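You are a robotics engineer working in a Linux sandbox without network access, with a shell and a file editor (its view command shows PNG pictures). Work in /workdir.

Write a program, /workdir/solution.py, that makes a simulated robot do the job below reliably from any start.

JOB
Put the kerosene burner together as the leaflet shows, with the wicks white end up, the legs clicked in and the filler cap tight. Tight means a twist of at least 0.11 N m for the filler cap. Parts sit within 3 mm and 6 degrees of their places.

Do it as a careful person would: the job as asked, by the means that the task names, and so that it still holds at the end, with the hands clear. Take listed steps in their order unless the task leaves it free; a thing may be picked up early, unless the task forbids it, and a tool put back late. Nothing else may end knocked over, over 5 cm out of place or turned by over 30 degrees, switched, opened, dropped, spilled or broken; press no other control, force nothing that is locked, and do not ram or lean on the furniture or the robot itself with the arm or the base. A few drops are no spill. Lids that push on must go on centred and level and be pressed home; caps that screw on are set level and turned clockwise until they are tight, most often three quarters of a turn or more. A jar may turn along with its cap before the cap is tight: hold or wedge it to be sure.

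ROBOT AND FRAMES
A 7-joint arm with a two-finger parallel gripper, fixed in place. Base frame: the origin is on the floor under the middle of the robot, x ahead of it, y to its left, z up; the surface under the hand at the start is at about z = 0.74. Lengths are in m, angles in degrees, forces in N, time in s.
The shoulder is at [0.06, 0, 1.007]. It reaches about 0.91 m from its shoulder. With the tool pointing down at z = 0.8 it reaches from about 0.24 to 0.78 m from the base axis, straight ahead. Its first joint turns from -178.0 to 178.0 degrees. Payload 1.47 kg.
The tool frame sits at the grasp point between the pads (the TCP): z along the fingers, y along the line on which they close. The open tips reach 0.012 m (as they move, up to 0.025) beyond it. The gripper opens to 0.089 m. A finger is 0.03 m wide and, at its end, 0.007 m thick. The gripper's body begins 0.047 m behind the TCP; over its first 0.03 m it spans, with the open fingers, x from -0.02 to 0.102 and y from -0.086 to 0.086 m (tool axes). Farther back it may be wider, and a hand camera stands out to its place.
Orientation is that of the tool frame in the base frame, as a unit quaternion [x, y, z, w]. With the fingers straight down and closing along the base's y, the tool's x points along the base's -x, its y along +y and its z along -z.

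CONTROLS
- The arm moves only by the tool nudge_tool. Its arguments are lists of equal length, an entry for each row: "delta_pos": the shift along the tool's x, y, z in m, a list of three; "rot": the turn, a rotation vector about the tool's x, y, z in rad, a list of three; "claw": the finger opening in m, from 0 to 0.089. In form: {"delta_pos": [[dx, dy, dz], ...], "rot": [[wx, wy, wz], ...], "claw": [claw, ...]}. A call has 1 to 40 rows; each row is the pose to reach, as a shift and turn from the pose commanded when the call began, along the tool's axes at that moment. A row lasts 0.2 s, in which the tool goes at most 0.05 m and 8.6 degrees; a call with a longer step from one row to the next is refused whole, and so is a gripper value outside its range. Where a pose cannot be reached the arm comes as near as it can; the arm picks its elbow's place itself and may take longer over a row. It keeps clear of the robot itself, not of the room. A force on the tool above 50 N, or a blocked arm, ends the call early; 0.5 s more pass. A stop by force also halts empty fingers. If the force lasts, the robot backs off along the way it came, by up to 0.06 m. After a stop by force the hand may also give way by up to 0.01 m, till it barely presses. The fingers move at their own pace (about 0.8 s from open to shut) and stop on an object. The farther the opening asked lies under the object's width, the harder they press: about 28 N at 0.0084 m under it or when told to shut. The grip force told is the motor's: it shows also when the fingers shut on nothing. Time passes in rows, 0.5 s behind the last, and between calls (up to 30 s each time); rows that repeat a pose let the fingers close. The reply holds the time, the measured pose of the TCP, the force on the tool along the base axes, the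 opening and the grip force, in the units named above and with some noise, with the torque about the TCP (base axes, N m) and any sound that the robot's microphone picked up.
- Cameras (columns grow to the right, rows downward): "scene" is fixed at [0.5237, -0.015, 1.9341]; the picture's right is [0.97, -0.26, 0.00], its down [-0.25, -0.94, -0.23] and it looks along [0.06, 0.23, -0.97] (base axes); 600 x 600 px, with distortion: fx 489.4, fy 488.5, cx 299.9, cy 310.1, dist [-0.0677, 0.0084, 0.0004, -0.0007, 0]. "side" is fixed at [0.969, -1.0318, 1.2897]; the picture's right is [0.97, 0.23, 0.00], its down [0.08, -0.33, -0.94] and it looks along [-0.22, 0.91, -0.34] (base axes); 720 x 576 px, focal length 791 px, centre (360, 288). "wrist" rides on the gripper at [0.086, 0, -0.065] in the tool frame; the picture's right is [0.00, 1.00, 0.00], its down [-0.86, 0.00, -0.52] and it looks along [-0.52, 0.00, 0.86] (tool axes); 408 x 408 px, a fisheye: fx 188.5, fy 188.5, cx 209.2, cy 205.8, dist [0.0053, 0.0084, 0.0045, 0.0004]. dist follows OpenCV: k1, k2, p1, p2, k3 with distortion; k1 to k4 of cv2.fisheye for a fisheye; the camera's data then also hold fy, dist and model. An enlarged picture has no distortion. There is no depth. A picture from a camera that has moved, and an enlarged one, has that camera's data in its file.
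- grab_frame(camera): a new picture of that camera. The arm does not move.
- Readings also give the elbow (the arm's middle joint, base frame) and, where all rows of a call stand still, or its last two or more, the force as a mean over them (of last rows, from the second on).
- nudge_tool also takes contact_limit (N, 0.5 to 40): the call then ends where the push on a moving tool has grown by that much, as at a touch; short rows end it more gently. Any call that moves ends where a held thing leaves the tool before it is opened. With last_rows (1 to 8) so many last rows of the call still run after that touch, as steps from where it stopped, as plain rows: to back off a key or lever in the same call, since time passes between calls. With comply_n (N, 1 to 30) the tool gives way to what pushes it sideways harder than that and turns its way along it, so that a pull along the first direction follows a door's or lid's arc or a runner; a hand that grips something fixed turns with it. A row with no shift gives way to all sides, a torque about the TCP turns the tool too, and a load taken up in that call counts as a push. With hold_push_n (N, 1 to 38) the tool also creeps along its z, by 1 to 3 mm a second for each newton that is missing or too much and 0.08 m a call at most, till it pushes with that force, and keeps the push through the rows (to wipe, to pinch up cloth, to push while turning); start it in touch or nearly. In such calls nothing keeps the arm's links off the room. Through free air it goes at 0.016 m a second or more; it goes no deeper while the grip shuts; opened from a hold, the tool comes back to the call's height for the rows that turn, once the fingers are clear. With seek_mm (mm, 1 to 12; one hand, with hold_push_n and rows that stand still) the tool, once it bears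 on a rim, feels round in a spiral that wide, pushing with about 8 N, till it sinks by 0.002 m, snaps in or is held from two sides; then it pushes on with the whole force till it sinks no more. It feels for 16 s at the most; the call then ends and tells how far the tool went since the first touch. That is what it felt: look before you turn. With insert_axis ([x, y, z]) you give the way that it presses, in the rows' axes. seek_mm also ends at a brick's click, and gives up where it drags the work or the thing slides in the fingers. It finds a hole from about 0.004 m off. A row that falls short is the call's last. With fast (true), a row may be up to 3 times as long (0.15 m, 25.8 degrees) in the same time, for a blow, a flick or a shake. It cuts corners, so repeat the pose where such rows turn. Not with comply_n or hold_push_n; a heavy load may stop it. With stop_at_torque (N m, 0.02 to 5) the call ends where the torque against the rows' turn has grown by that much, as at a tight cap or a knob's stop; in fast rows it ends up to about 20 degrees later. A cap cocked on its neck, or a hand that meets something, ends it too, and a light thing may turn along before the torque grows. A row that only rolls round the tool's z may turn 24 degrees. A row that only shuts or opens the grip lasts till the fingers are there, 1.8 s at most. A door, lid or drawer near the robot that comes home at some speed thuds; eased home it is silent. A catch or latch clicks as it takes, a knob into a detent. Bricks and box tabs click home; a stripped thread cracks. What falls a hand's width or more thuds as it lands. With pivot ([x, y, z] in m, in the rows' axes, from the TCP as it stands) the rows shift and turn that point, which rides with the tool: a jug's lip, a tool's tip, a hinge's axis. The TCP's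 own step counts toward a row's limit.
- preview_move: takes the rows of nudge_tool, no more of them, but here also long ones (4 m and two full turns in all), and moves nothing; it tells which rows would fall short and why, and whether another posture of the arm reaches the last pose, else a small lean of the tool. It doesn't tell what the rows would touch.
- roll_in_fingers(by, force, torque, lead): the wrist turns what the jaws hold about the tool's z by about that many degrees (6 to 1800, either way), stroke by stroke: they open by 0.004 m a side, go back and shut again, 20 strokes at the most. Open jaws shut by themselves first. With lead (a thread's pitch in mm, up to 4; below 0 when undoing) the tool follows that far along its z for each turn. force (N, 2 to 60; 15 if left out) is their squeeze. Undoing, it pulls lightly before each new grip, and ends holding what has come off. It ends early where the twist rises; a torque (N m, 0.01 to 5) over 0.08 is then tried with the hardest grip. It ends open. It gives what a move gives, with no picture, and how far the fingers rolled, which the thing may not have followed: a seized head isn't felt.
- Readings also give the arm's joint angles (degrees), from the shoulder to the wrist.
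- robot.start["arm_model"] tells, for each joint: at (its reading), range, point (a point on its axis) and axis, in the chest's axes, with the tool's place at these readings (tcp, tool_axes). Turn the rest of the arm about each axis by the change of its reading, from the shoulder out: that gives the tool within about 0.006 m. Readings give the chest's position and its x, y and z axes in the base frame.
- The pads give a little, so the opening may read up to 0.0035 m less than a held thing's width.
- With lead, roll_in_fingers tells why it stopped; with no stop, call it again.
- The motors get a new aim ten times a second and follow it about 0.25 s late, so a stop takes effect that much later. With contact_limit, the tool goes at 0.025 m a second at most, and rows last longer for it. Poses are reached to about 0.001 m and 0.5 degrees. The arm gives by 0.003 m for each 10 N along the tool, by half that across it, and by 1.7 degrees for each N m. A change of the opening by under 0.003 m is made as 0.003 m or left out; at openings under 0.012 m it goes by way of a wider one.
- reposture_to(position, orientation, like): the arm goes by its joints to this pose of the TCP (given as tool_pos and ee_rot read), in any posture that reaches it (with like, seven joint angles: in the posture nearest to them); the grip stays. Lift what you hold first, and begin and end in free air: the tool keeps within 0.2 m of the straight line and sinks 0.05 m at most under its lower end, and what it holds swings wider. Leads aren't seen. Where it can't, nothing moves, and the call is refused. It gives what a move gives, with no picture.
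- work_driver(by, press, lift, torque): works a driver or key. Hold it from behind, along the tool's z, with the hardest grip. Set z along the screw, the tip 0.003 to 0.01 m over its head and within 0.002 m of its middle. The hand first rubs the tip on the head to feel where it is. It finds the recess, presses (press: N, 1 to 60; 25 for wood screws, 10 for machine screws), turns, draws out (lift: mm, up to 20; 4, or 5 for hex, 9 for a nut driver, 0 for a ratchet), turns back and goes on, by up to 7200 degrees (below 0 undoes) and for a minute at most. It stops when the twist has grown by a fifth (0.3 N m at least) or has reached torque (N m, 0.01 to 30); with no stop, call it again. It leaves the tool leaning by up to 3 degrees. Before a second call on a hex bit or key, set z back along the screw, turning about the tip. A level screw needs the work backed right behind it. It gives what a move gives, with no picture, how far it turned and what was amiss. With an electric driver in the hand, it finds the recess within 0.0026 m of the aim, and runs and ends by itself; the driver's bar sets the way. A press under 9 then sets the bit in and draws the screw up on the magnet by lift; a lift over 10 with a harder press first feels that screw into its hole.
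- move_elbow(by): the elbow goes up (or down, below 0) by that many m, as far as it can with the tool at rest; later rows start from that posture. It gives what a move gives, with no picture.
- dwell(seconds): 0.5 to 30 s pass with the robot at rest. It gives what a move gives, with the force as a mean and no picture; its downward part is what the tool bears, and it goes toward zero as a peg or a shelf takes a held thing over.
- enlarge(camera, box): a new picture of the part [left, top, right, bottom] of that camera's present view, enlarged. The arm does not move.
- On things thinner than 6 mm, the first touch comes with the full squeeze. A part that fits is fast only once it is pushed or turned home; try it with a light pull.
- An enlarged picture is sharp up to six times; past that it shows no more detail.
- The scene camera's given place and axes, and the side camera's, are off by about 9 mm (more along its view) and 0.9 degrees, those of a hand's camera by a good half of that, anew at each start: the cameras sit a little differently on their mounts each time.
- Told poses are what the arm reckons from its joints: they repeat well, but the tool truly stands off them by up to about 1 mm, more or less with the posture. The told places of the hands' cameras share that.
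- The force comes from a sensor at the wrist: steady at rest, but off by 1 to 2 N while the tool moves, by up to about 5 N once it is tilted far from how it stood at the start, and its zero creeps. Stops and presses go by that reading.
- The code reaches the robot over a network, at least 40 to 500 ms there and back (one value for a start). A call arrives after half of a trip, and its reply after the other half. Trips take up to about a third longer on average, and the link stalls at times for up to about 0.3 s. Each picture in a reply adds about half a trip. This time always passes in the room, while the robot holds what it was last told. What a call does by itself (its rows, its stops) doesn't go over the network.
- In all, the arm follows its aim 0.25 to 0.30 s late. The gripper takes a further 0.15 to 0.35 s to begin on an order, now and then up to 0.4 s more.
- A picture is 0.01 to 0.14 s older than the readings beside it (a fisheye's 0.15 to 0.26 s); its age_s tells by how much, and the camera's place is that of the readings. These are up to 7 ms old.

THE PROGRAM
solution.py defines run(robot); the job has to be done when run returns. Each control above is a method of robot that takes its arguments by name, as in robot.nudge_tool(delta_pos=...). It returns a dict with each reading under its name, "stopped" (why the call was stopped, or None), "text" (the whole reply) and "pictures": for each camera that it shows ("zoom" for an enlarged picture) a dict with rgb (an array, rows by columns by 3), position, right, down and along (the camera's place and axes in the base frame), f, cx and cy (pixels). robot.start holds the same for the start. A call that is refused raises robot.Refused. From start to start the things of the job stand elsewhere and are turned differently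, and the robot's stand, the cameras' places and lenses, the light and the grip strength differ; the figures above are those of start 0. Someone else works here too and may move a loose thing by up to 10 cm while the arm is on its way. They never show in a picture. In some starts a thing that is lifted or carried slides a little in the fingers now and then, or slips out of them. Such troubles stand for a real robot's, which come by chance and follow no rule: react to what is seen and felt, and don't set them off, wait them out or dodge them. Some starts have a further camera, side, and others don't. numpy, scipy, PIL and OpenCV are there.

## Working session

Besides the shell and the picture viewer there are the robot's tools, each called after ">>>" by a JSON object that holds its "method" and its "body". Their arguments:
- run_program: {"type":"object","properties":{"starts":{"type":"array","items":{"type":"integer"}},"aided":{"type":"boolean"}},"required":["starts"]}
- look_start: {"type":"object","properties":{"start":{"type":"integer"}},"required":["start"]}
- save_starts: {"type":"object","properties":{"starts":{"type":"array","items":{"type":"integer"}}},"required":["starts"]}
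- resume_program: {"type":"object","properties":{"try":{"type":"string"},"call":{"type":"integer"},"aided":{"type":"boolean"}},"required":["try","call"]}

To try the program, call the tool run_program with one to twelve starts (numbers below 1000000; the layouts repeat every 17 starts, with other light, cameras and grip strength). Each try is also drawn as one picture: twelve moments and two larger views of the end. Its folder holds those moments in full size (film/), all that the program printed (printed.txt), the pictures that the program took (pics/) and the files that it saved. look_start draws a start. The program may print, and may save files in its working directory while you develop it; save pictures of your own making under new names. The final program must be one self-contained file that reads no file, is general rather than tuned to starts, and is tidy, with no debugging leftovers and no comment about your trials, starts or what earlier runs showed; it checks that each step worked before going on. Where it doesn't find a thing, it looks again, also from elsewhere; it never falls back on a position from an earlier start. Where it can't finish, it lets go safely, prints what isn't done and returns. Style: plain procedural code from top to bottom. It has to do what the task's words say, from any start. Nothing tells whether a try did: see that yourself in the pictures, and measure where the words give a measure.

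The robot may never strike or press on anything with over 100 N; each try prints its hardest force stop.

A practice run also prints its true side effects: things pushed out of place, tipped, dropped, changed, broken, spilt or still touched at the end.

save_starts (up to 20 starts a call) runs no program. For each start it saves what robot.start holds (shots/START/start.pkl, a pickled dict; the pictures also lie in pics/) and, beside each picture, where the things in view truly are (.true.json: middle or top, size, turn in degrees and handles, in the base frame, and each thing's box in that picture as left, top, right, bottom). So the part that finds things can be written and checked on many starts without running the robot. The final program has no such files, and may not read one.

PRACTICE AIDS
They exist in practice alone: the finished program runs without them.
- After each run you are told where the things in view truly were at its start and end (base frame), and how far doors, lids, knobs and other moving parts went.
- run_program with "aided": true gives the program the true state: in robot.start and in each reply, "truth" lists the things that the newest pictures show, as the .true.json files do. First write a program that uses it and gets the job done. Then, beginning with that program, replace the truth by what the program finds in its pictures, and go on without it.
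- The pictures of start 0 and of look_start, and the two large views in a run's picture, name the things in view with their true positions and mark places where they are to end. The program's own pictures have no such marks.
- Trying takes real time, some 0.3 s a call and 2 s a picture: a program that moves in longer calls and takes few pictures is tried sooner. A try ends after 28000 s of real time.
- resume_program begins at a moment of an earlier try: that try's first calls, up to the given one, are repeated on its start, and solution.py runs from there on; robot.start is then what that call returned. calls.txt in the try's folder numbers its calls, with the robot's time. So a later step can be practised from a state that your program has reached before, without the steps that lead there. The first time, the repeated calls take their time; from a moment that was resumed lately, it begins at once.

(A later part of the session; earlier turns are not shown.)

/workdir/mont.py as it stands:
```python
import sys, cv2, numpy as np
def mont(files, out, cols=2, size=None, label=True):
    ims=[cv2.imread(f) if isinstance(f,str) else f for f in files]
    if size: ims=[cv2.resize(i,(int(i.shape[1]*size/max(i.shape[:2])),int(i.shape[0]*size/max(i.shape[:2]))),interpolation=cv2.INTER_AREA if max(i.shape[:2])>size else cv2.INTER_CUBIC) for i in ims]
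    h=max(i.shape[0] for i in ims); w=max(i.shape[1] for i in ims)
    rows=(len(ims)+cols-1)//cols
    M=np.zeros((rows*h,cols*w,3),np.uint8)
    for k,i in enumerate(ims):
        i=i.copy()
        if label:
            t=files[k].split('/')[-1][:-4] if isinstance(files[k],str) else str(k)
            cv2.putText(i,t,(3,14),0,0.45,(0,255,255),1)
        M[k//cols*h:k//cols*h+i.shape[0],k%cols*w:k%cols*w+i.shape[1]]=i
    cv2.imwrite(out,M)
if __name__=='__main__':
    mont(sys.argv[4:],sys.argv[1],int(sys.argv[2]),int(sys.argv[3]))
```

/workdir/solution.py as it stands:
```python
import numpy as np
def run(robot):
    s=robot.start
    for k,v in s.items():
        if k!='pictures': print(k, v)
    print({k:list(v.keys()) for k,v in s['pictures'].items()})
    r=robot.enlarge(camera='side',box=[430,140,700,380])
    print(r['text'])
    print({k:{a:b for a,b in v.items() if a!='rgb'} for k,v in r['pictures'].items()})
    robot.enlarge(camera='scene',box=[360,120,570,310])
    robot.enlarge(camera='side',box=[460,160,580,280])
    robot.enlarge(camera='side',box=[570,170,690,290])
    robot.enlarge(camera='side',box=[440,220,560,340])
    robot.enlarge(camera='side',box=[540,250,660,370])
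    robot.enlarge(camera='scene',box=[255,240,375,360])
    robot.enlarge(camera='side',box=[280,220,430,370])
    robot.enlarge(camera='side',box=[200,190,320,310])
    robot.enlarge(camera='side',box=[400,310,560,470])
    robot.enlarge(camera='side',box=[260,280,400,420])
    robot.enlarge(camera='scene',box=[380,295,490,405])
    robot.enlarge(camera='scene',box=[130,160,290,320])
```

View /workdir/v/a.png

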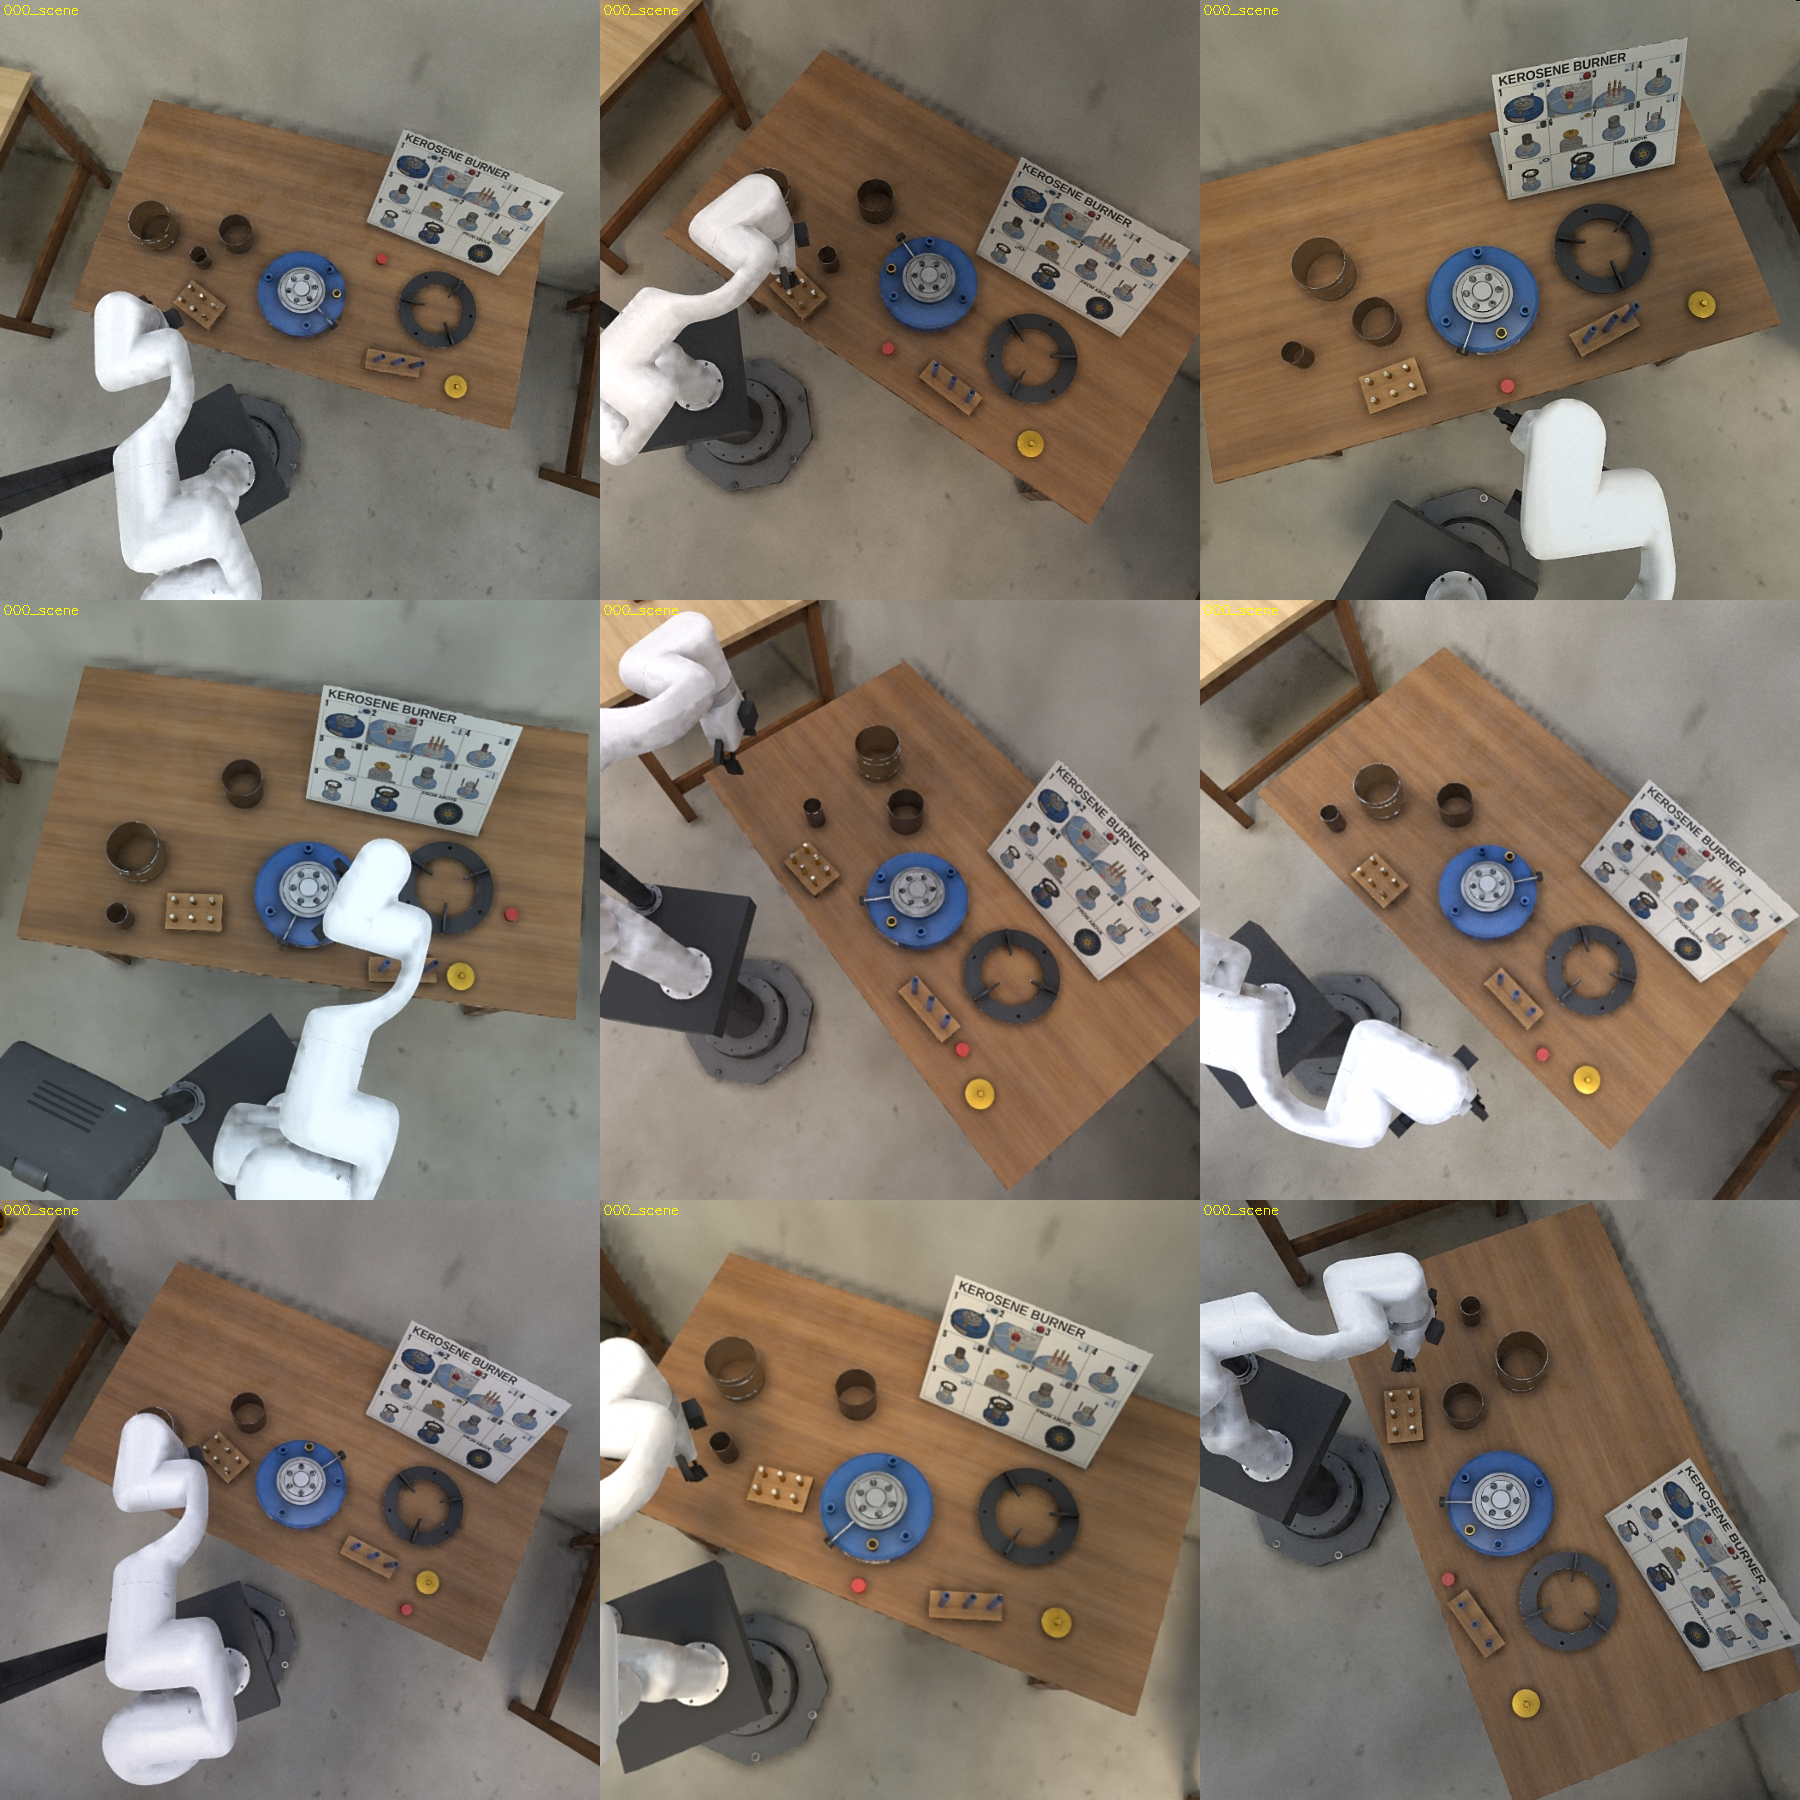

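View /workdir/v/b.png

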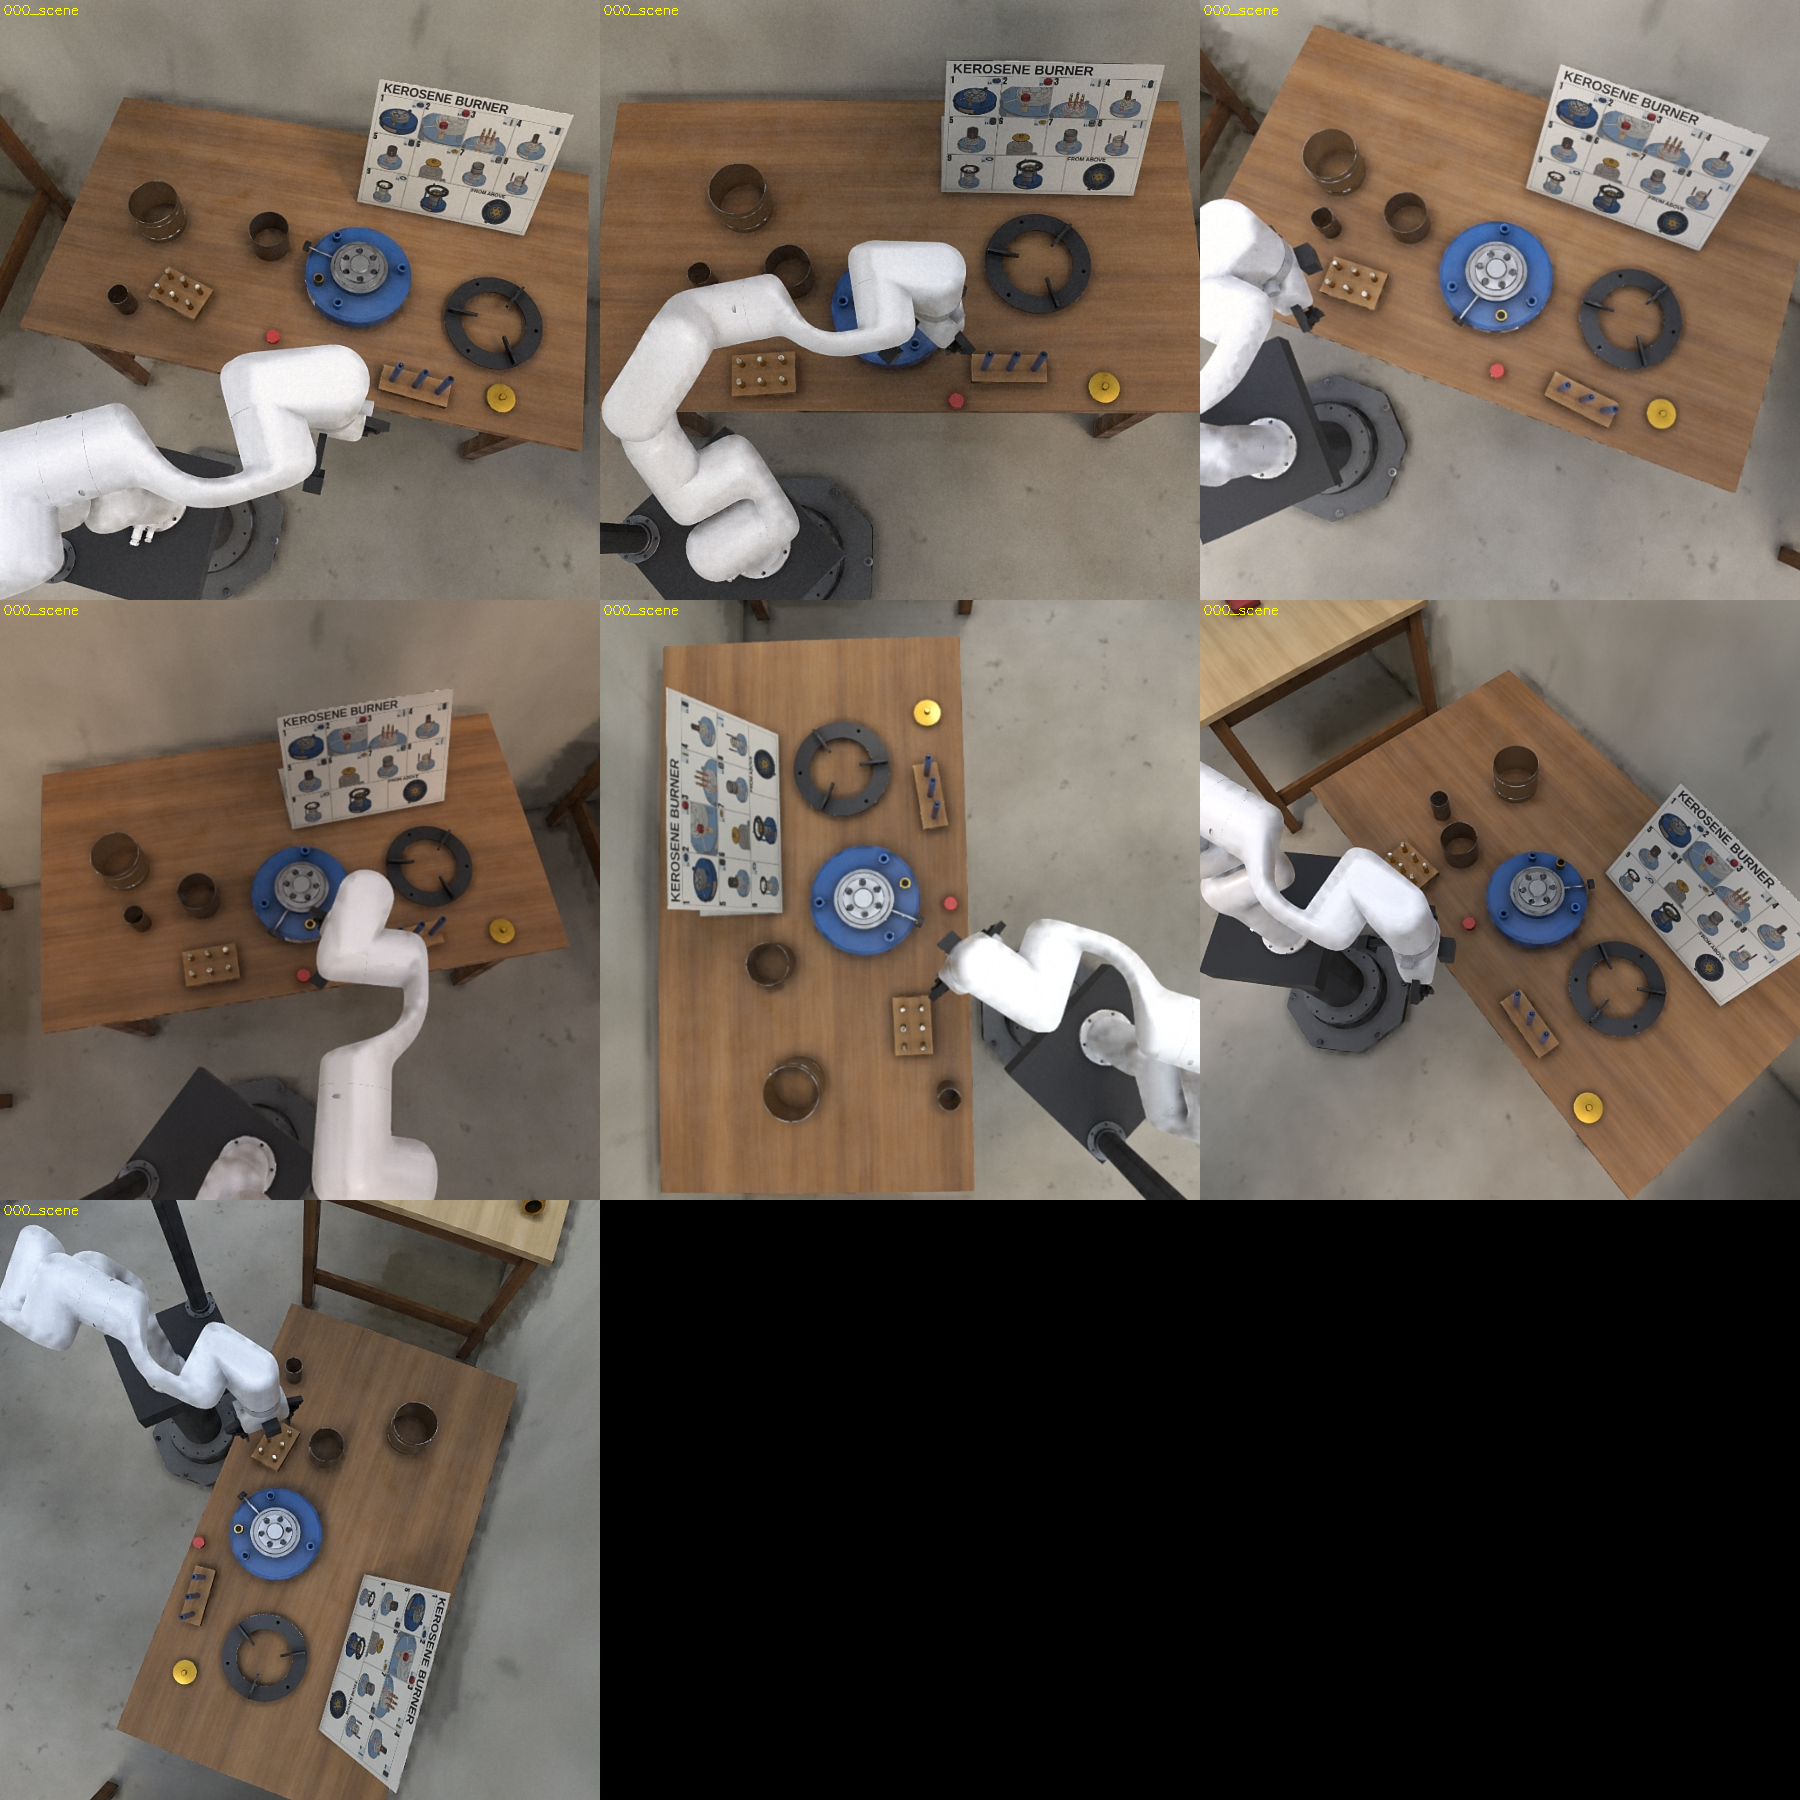

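```bash
cd /workdir
cat > lib0.py <<'E'
import pickle, time
import numpy as np, cv2
from scipy.spatial.transform import Rotation as Rot
S={}
LOG=[]
def note(r,tag=''):
    if 'tool_pos' in r:
        S['p']=np.array(r['tool_pos']);S['R']=Rot.from_quat(r['ee_rot']).as_matrix();S['q']=np.array(r['joint angles']);S['r']=r
    return r
def brief(r):
    return f"t{r['time_s']} p{r['tool_pos']} q{r['ee_rot']} F{r['wrist_force']} T{r['torque']} gap{r['finger_gap']} gf{r['finger_force']} j{r['joint angles']} stop={r['stopped']}"
def ori(psi,tilt=0):
    c,s=np.cos(np.radians(psi)),np.sin(np.radians(psi))
    return np.array([[c,s,0],[s,-c,0],[0,0,-1.]])@Rot.from_rotvec([0,np.radians(tilt),0]).as_matrix()
def rows(p,R,step=0.04,turn=8.):
    d=S['R'].T@(np.array(p)-S['p']);w=Rot.from_matrix(S['R'].T@R).as_rotvec()
    n=int(max(1,np.ceil(np.linalg.norm(d)/step),np.ceil(np.degrees(np.linalg.norm(w))/turn)))
    return [(d*(k+1)/n).tolist() for k in range(n)],[(w*(k+1)/n).tolist() for k in range(n)]
def move(p,R=None,claw=None,step=0.04,hold=1,**kw):
    if R is None:R=S['R']
    if claw is not None:S['claw']=claw
    d,w=rows(p,R,step);d+=d[-1:]*hold;w+=w[-1:]*hold
    return note(S['robot'].nudge_tool(delta_pos=d,rot=w,claw=[S['claw']]*len(d),**kw))
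def grip(c,n=2):
    S['claw']=c
    return note(S['robot'].nudge_tool(delta_pos=[[0,0,0]]*n,rot=[[0,0,0]]*n,claw=[c]*n))
def az(p): return np.degrees(np.arctan2(p[1],p[0]-.06))
def jump(p,R):
    a=az(p);psi=np.degrees(np.arctan2(R[1,0],R[0,0]))
    return note(S['robot'].reposture_to(position=list(map(float,p)),orientation=Rot.from_matrix(R).as_quat().tolist(),like=[a,20,0,80,0,80,float((a-psi+180)%360-180)]))
def fish(P):
    c=S['robot'].start['pictures']['wrist']
    v=S['R'].T@(np.array(P)-S['p'])-[.086,0,-.065]
    v=np.array([[0,1,0],[-.856,0,-.517],[-.517,0,.856]])@v
    th=np.arctan2(np.hypot(*v[:2]),v[2]);k=c['dist']
    td=th*(1+k[0]*th**2+k[1]*th**4+k[2]*th**6+k[3]*th**8)
    return np.array([c['cx'],c['cy']])+c['f']*td*v[:2]/max(1e-9,np.hypot(*v[:2])),np.linalg.norm(v)
def zoom(P,rad,tag=''):
    u,d=fish(P);h=max(34,188.5*np.arctan(rad/d))
    u=np.clip(u,h,408-h)
    r=S['robot'].enlarge(camera='wrist',box=[int(u[0]-h),int(u[1]-h),int(u[0]+h),int(u[1]+h)])
    LOG.append(dict(tag=tag,pic=r['pictures']['zoom'],p=S['p'],R=S['R'],q=S['q'],gap=S['r']['finger_gap']))
    return r
def begin(robot):
    S['robot']=robot;S['claw']=min(.089,robot.start['finger_gap']) if robot.start['finger_force']<1 else 0.;note(robot.start)
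    T={}
    for t in robot.start.get('truth',[]):T.setdefault(t['name'],[]).append(t)
    return T
def end():
    pickle.dump(LOG,open('log.pkl','wb'))
E
cat > e1.py <<'E'
def run(robot):
    T=begin(robot)
    c=np.array(T['kerosene tank'][0]['centre']);c[2]=.83
    a=az(c)
    r=jump([c[0],c[1],1.0],ori(a));print(r['text'],list(r['pictures']))
    for dpsi,tilt,h,back in [(0,0,.93,0),(90,0,.93,0),(160,0,.93,0),(-90,0,.93,0),(0,30,.93,.0),(0,0,.87,0.0),(120,0,.87,0),(-120,0,.87,0),(0,-20,.89,0.0)]:
        R=ori(a+dpsi,tilt)
        p=np.array([c[0],c[1],h])-R[:,0]*[1,1,0]*(.04 if h>.9 else 0)
        if dpsi in(-90,-120): jump([c[0],c[1],1.0],ori(a))
        t=time.time()
        r=move(p,R);print(brief(r),list(r['pictures']),time.time()-t, (S['p']-p).round(4), np.degrees(Rot.from_matrix(R.T@S['R']).as_rotvec()).round(2))
        r=zoom(c,.125,'tank');r=zoom(c,.065,'head')
    print(r['text'],{k:v for k,v in r['pictures']['zoom'].items() if k!='rgb'})
    move([c[0],c[1],1.0],ori(a))
    r=robot.grab_frame(camera='wrist');print(r['text'],{k:v for k,v in r['pictures']['wrist'].items() if k!='rgb'})
    grip(0);robot.grab_frame(camera='wrist');zoom(S['p'],.04,'fingers')
    d,w=rows(S['p']+[.3,0,-.1],S['R'])
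    print(robot.preview_move(delta_pos=d,rot=w,claw=[0.05]*len(d)))
    end()
E
cat lib0.py e1.py > solution.py
```

```text
(no output)
```

>>> {"method": "run_program", "body": {"starts": [8], "aided": true}}

```text
start 8: the program ran to its end; ended at 56 s after 36 calls; force stops 0; side effects: none; picture: runs/003_start8/film.png
truly, at the start (base frame, m): kerosene tank middle [0.526, 0.18, 0.788], turned -43.0 degrees; wick tube middle [0.302, 0.317, 0.771], turned -36.0 degrees; wick tube middle [0.336, 0.292, 0.771], turned -36.0 degrees; wick tube middle [0.37, 0.267, 0.771], turned -36.0 degrees; wick tube middle [0.327, 0.351, 0.771], turned -36.0 degrees; wick tube middle [0.361, 0.326, 0.771], turned -36.0 degrees; wick tube middle [0.395, 0.301, 0.771], turned -36.0 degrees; inner flame tube middle [0.266, 0.442, 0.775], turned -28.0 degrees; outer flame tube middle [0.587, 0.45, 0.778], turned 128.0 degrees; burner jacket middle [0.35, 0.616, 0.788], turned -164.0 degrees; flame spreader middle [0.782, -0.19, 0.752], turned 11.0 degrees; pot ring middle [0.832, 0.044, 0.756], turned 64.0 degrees; burner leg middle [0.574, -0.062, 0.813], turned -26.0 degrees; burner leg middle [0.619, -0.084, 0.813], turned -26.0 degrees; burner leg middle [0.664, -0.106, 0.813], turned -26.0 degrees; filler cap middle [0.429, 0.042, 0.748], turned -81.0 degrees
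truly, at the end (base frame, m): kerosene tank middle [0.526, 0.18, 0.788], turned -43.0 degrees; wick tube middle [0.302, 0.317, 0.771], turned -36.0 degrees; wick tube middle [0.336, 0.292, 0.771], turned -36.0 degrees; wick tube middle [0.37, 0.267, 0.771], turned -36.0 degrees; wick tube middle [0.327, 0.351, 0.771], turned -36.0 degrees; wick tube middle [0.361, 0.326, 0.771], turned -36.0 degrees; wick tube middle [0.395, 0.301, 0.771], turned -36.0 degrees; inner flame tube middle [0.266, 0.442, 0.775], turned -28.0 degrees; outer flame tube middle [0.587, 0.45, 0.778], turned 128.0 degrees; burner jacket middle [0.35, 0.616, 0.788], turned -164.0 degrees; flame spreader middle [0.782, -0.19, 0.752], turned 11.0 degrees; pot ring middle [0.832, 0.044, 0.756], turned 64.0 degrees; burner leg middle [0.574, -0.062, 0.813], turned -26.0 degrees; burner leg middle [0.619, -0.084, 0.813], turned -26.0 degrees; burner leg middle [0.664, -0.106, 0.813], turned -26.0 degrees; filler cap middle [0.429, 0.042, 0.748], turned -81.0 degrees
arm is stretched; short by 0.011 m and 0.0 degrees; no clear posture reaches the last pose from here; it does with the tool turned by [11.0, -28.0, 0.0] degrees about the base axes)', 'truth': [{'name': 'kerosene tank', 'centre': [0.526, 0.18, 0.788], 'size': [0.24, 0.248, 0.097], 'yaw': -43.0, 'tilt': 0, 'foot_top_z': [0.74, 0.837]}, {'name': 'wick tube', 'centre': [0.302, 0.317, 0.771], 'size': [0.012, 0.012, 0.055], 'yaw': -36.0, 'tilt': 0, 'foot_top_z': [0.744, 0.799]}, {'name': 'wick tube', 'centre': [0.336, 0.292, 0.771], 'size': [0.012, 0.012, 0.055], 'yaw': -36.0, 'tilt': 0, 'foot_top_z': [0.744, 0.799]}, {'name': 'wick tube', 'centre': [0.37, 0.267, 0.771], 'size': [0.012, 0.012, 0.055], 'yaw': -36.0, 'tilt': 0, 'foot_top_z': [0.744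, 0.799]}, {'name': 'wick tube', 'centre': [0.327, 0.351, 0.771], 'size': [0.012, 0.012, 0.055], 'yaw': -36.0, 'tilt': 0, 'foot_top_z': [0.744, 0.799]}, {'name': 'wick tube', 'centre': [0.361, 0.326, 0.771], 'size': [0.012, 0.012, 0.055], 'yaw': -36.0, 'tilt': 0, 'foot_top_z': [0.744, 0.799]}, {'name': 'wick tube', 'centre': [0.395, 0.301, 0.771], 'size': [0.012, 0.012, 0.055], 'yaw': -36.0, 'tilt': 0, 'foot_top_z': [0.744, 0.799]}, {'name': 'inner flame tube', 'centre': [0.266, 0.442, 0.775], 'size': [0.052, 0.052, 0.07], 'yaw': -28.0, 'tilt': 0, 'foot_top_z': [0.74, 0.81]}, {'name': 'outer flame tube', 'centre': [0.587, 0.45, 0.778], 'size': [0.097, 0.097, 0.076], 'yaw': 128.0, 'tilt': 0, 'foot_top_z': [0.74, 0.816]}, {'name': 'burner jacket', 'centre': [0.35, 0.616, 0.788], 'size': [0.122, 0.122, 0.096], 'yaw': -164.0, 'tilt': 0, 'foot_top_z': [0.74, 0.836]}, {'name': 'flame spreader', 'centre': [0.782, -0.19, 0.752], 'size': [0.062, 0.062, 0.024], 'yaw': 11.0, 'tilt': 0, 'foot_top_z': [0.74, 0.763]}, {'name': 'pot ring', 'centre': [0.832, 0.044, 0.756], 'size': [0.222, 0.224, 0.032], 'yaw': 64.0, 'tilt': 0, 'foot_top_z': [0.74, 0.772]}, {'name': 'burner leg', 'centre': [0.574, -0.062, 0.813], 'size': [0.015, 0.015, 0.135], 'yaw': -26.0, 'tilt': 0, 'foot_top_z': [0.746, 0.881]}, {'name': 'burner leg', 'centre': [0.619, -0.084, 0.813], 'size': [0.015, 0.015, 0.135], 'yaw': -26.0, 'tilt': 0, 'foot_top_z': [0.746, 0.881]}, {'name': 'burner leg', 'centre': [0.664, -0.106, 0.813], 'size': [0.015, 0.015, 0.135], 'yaw': -26.0, 'tilt': 0, 'foot_top_z': [0.746, 0.881]}, {'name': 'filler cap', 'centre': [0.429, 0.042, 0.748], 'size': [0.032, 0.03, 0.016], 'yaw': -81.0, 'tilt': 0, 'foot_top_z': [0.74, 0.756]}], 'pictures': {}}
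```

```bash
cd /workdir; cut -c1-420 runs/003_start8/printed.txt; ls runs/003_start8 runs/003_start8/pics | tr '\n' ' '; python3 mont.py v/a.png 4 408 runs/003_start8/pics/*zoom.png runs/003_start8/pics/03*wrist.png
```

```text
time_s: 3.4
tool_pos: [0.5259, 0.1795, 0.9998]
ee_rot: [0.983, 0.181, -0.001, -0.002]
wrist_force: [-0.2, 0.2, -0.2]
torque: [-0.03, -0.02, 0.0]
finger_gap: 0.0888
finger_force: 0.1
joint angles: [29.6, 4.6, -8.9, 106.0, 0.9, 69.5, -0.5]
elbow: [0.13, 0.03, 1.295]
chest position: [-0.0002, -0.0, 1.0071]
chest axes: [[1.0, 0.0, 0.0], [0.0, 1.0, 0.0], [0.0, 0.0, 1.0]] []
t5.0 p[0.4891, 0.1657, 0.9302] q[0.982, 0.187, 0.001, 0.001] F[0.1, 0.0, -0.1] T[0.01, 0.01, 0.0] gap0.0888 gf0.0 j[29.5, 0.4, -8.3, 122.8, -0.2, 56.6, -0.1] stop=None [] 0.8780534267425537 [0.0004 0.0001 0.0002] [-0.13  0.09 -0.44]
t9.6 p[0.5409, 0.1423, 0.9301] q[0.567, 0.824, 0.0, 0.0] F[-0.2, -0.1, -0.1] T[0.01, -0.04, -0.01] gap0.0888 gf0.1 j[22.6, 8.1, -6.4, 113.4, 1.0, 58.5, -95.2] stop=None [] 1.6265466213226318 [ 0.0005 -0.0004  0.0001] [0.   0.   0.18]
t13.6 p[0.5658, 0.1812, 0.9297] q[-0.01, 1.0, -0.002, -0.002] F[-0.2, -0.5, -0.3] T[0.07, -0.03, 0.0] gap0.0888 gf0.1 j[18.1, 14.8, 1.9, 104.6, -0.7, 60.9, -161.0] stop=None [] 1.701897382736206 [-0.0002  0.0004 -0.0003] [ 0.23  0.23 -0.03]
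t22.4 p[0.5106, 0.2169, 0.9297] q[0.826, -0.564, -0.001, 0.003] F[-0.2, 0.0, -0.2] T[-0.01, -0.02, 0.0] gap0.0888 gf0.1 j[32.6, 8.2, -7.2, 113.3, 1.1, 59.0, 93.6] stop=None [] 1.9291150569915771 [-0.001  -0.0004 -0.0003] [-0.35  0.1  -0.23]
t26.9 p[0.4939, 0.1672, 0.9293] q[0.949, 0.176, 0.256, -0.047] F[-0.1, 0.6, -0.2] T[-0.06, -0.03, -0.04] gap0.0888 gf0.0 j[33.2, -13.1, -13.4, 150.1, -10.2, 12.6, 7.7] stop=None [] 1.5933184623718262 [ 0.0002 -0.0003 -0.0007] [-0.11  0.18  0.08]
t29.9 p[0.5258, 0.1805, 0.8707] q[0.983, 0.186, -0.001, -0.002] F[-0.3, 0.1, 0.1] T[-0.01, -0.05, 0.0] gap0.0888 gf0.0 j[35.7, 12.7, -15.3, 118.4, 4.6, 49.5, -3.6] stop=None [] 1.1855618953704834 [-0.0002  0.0005  0.0007] [ 0.25 -0.07 -0.31]
t35.1 p[0.526, 0.1798, 0.8696] q[0.333, 0.943, 0.0, 0.001] F[0.0, 0.2, -0.1] T[-0.03, -0.01, 0.0] gap0.0888 gf0.0 j[22.0, 12.3, -0.9, 118.7, 0.1, 49.0, -120.1] stop=None [] 2.475207805633545 [ 0.     -0.0002 -0.0004] [-0.04 -0.11  0.02]
t43.7 p[0.5249, 0.1799, 0.8699] q[-0.651, 0.759, 0.002, -0.004] F[-0.1, -0.3, 0.1] T[0.03, -0.01, 0.0] gap0.0888 gf0.2 j[33.3, 12.7, -12.7, 118.3, 3.6, 49.8, 117.4] stop=None [] 2.523383855819702 [-0.0011 -0.0001 -0.0001] [-0.47  0.2  -0.12]
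t49.1 p[0.5256, 0.1803, 0.8902] q[0.968, 0.181, -0.171, 0.032] F[-0.2, 0.1, 0.0] T[-0.03, -0.02, 0.0] gap0.0888 gf0.0 j[18.7, 26.0, 3.0, 93.2, -1.2, 80.8, 0.8] stop=None [] 2.670865297317505 [-0.0004  0.0003  0.0002] [-0.02 -0.04 -0.06]
2.10 times; it has an f, cx and cy of its own {'position': array([0.622 , 0.2163, 0.9209]), 'right': array([ 0.3619, -0.9322,  0.001 ]), 'down': array([-0.5859, -0.2265,  0.7781]), 'along': array([-0.7251, -0.2822, -0.6281]), 'f': 396.3, 'cx': 204.3, 'cy': 231.0, 'age_s': 0.199}
taken {'position': array([0.6065, 0.2096, 1.0644]), 'right': array([ 0.3615, -0.9324,  0.002 ]), 'down': array([-0.7995, -0.309 ,  0.5151]), 'along': array([-0.4796, -0.1878, -0.8572]), 'f': 188.5, 'cx': 209.2, 'cy': 205.8, 'fy': 188.5, 'dist': array([0.0053, 0.0084, 0.0045, 0.0004]), 'model': 'fisheye', 'age_s': 0.191}
{'stopped': None, 'text': 'would fall short: row 6, 7, 8 (row 6: the arm is stretched; short by 0.011 m and 0.0 degrees; no clear posture reaches the last pose from here; it does with the tool turned by [11.0, -28.0, 0.0] degrees about the base axes)', 'would fall short': 'row 6, 7, 8 (row 6: the arm is stretched; short by 0.011 m and 0.0 degrees; no clear posture reaches the last pose from here; it does with the too
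runs/003_start8: calls.txt film film.png log.pkl pics printed.txt solution.py  runs/003_start8/pics: 000_scene.json 000_scene.png 000_side.json 000_side.png 000_wrist.json 000_wrist.png 004_zoom.json 004_zoom.png 005_zoom.json 005_zoom.png 007_zoom.json 007_zoom.png 008_zoom.json 008_zoom.png 011_zoom.json 011_zoom.png 012_zoom.json 012_zoom.png 016_zoom.json 016_zoom.png 017_zoom.json 017_zoom.png 020_zoom.json 020_zoom.png 021_zoom.json 021_zoom.png 023_zoom.json 023_zoom.png 024_zoom.json 024_zoom.png 027_zoom.json 027_zoom.png 028_zoom.json 028_zoom.png 032_zoom.json 032_zoom.png 033_zoom.json 033_zoom.png 036_zoom.json 036_zoom.png 037_zoom.json 037_zoom.png 039_wrist.json 039_wrist.png 042_wrist.json 042_wrist.png 043_zoom.json 043_zoom.png 
```

View /workdir/v/a.png

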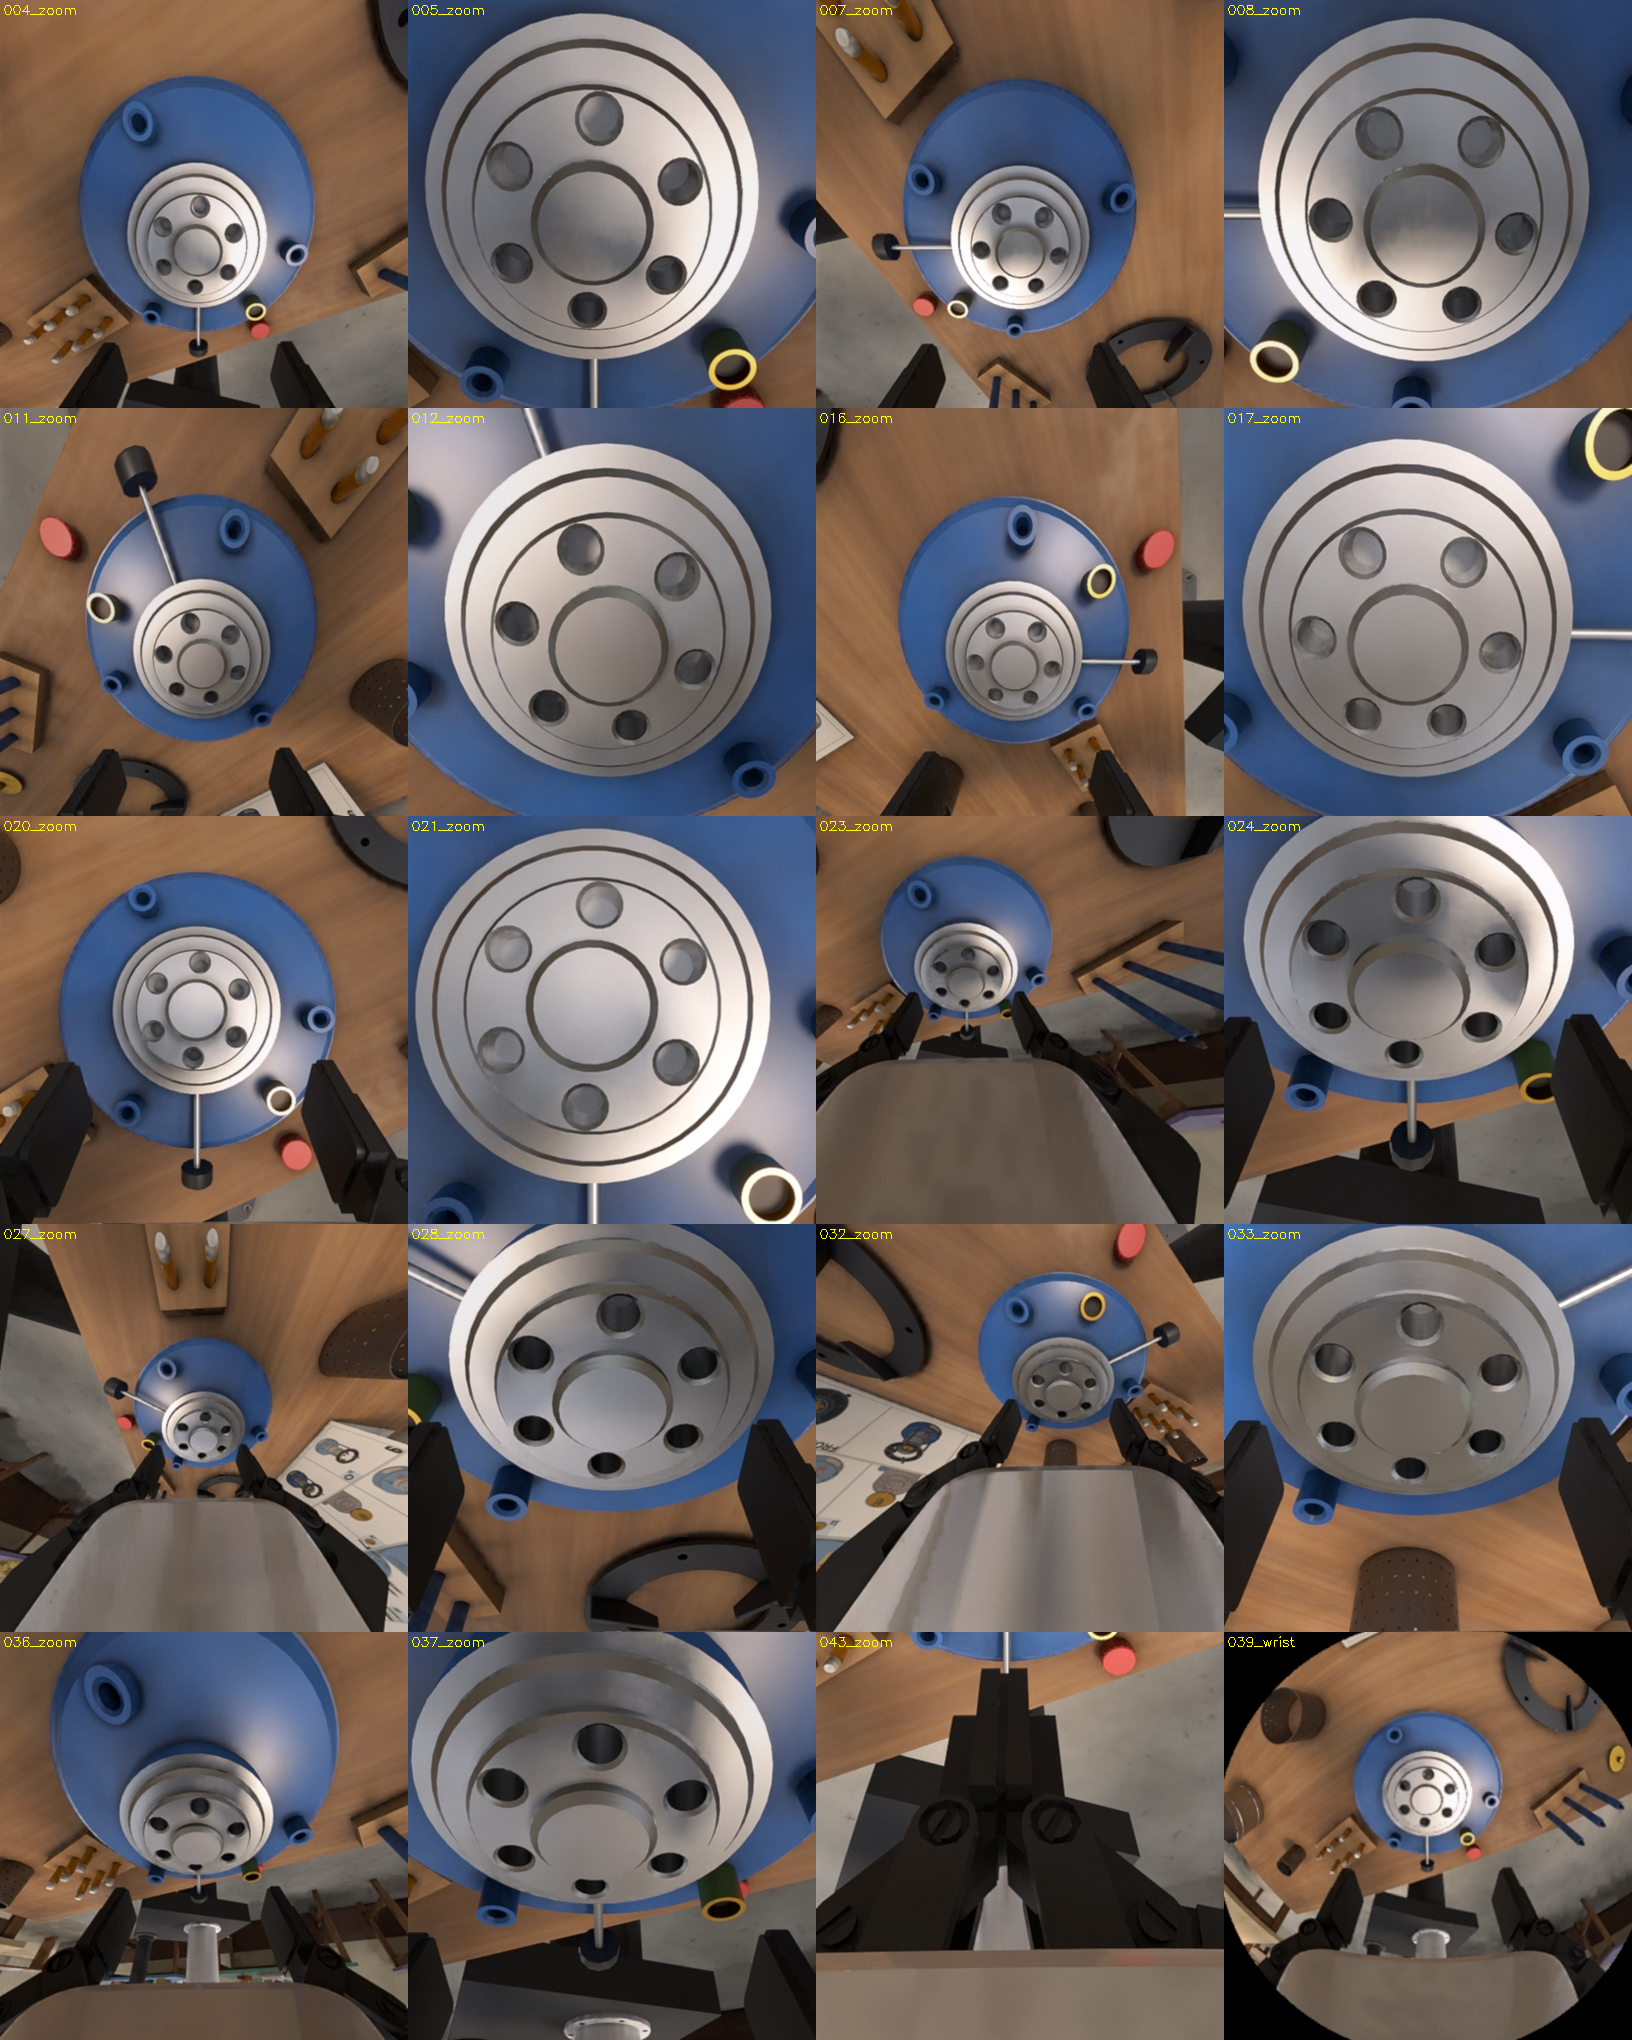

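```bash
cd /workdir; cat > e2.py <<'E'
def view(P,psi,tilt,dist):
    R=ori(psi,tilt);al=R@[-.517,0,.856]
    return np.array(P)-al*dist-R@[.086,0,-.065],R
def run(robot):
    T=begin(robot)
    def at(n,k=0):return np.array(T[n][k]['centre'])
    c=at('kerosene tank');c[2]=.83;a=az(c)
    jump([c[0],c[1],1.0],ori(a))
    for dpsi,tilt,h in [(0,0,.93),(0,30,.93),(-90,0,.93),(90,0,.93),(160,0,.93),(120,-20,.89)]:
        R=ori(a+dpsi,tilt)
        p=np.array([c[0],c[1],h])-R[:,0]*[1,1,0]*(.04 if h>.9 else 0)
        if dpsi==90:move([c[0],c[1],.95],ori(a))
        move(p,R,hold=2);zoom(c,.11,'tank');zoom(c,.065,'head')
    for n,k,rad,z,views in [('filler cap',0,.025,.75,[(0,0,.16),(0,-30,.16),(90,-30,.16)]),('flame spreader',0,.04,.755,[(0,0,.16),(0,-35,.2),(90,-35,.2)]),
        ('pot ring',0,.13,.755,[(0,15,.26),(0,-25,.26),(100,0,.25),(-100,-20,.25)]),('burner leg',1,.09,.82,[(0,-20,.27),(0,10,.27),(90,-25,.27)]),
        ('wick tube',1,.06,.78,[(0,0,.18),(0,-30,.18),(90,-30,.18)]),('inner flame tube',0,.055,.78,[(0,0,.2),(-90,-25,.22)]),('outer flame tube',0,.075,.78,[(0,10,.2),(-100,-15,.22)]),('burner jacket',0,.095,.79,[(0,15,.22),(-120,-15,.26)])]:
        P=at(n,k);P[2]=z;a=az(P)
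        for dpsi,tilt,d in views:
            p,R=view(P,a+dpsi,tilt,d)
            try:
                move(S['p']*[1,1,0]+[0,0,.98]);jump([p[0],p[1],.98],R)
                r=move(p,R,hold=2,contact_limit=None) if 0 else move(p,R,hold=2)
            except robot.Refused as e: print(n,e);continue
            print(n,brief(r))
            zoom(P,rad,n)
            if n=='burner leg':zoom([P[0],P[1],.87],.02,n)
            if n=='wick tube':zoom([P[0],P[1],.785],.025,n)
    end()
E
cat lib0.py e2.py > solution.py
```

```text
(no output)
```

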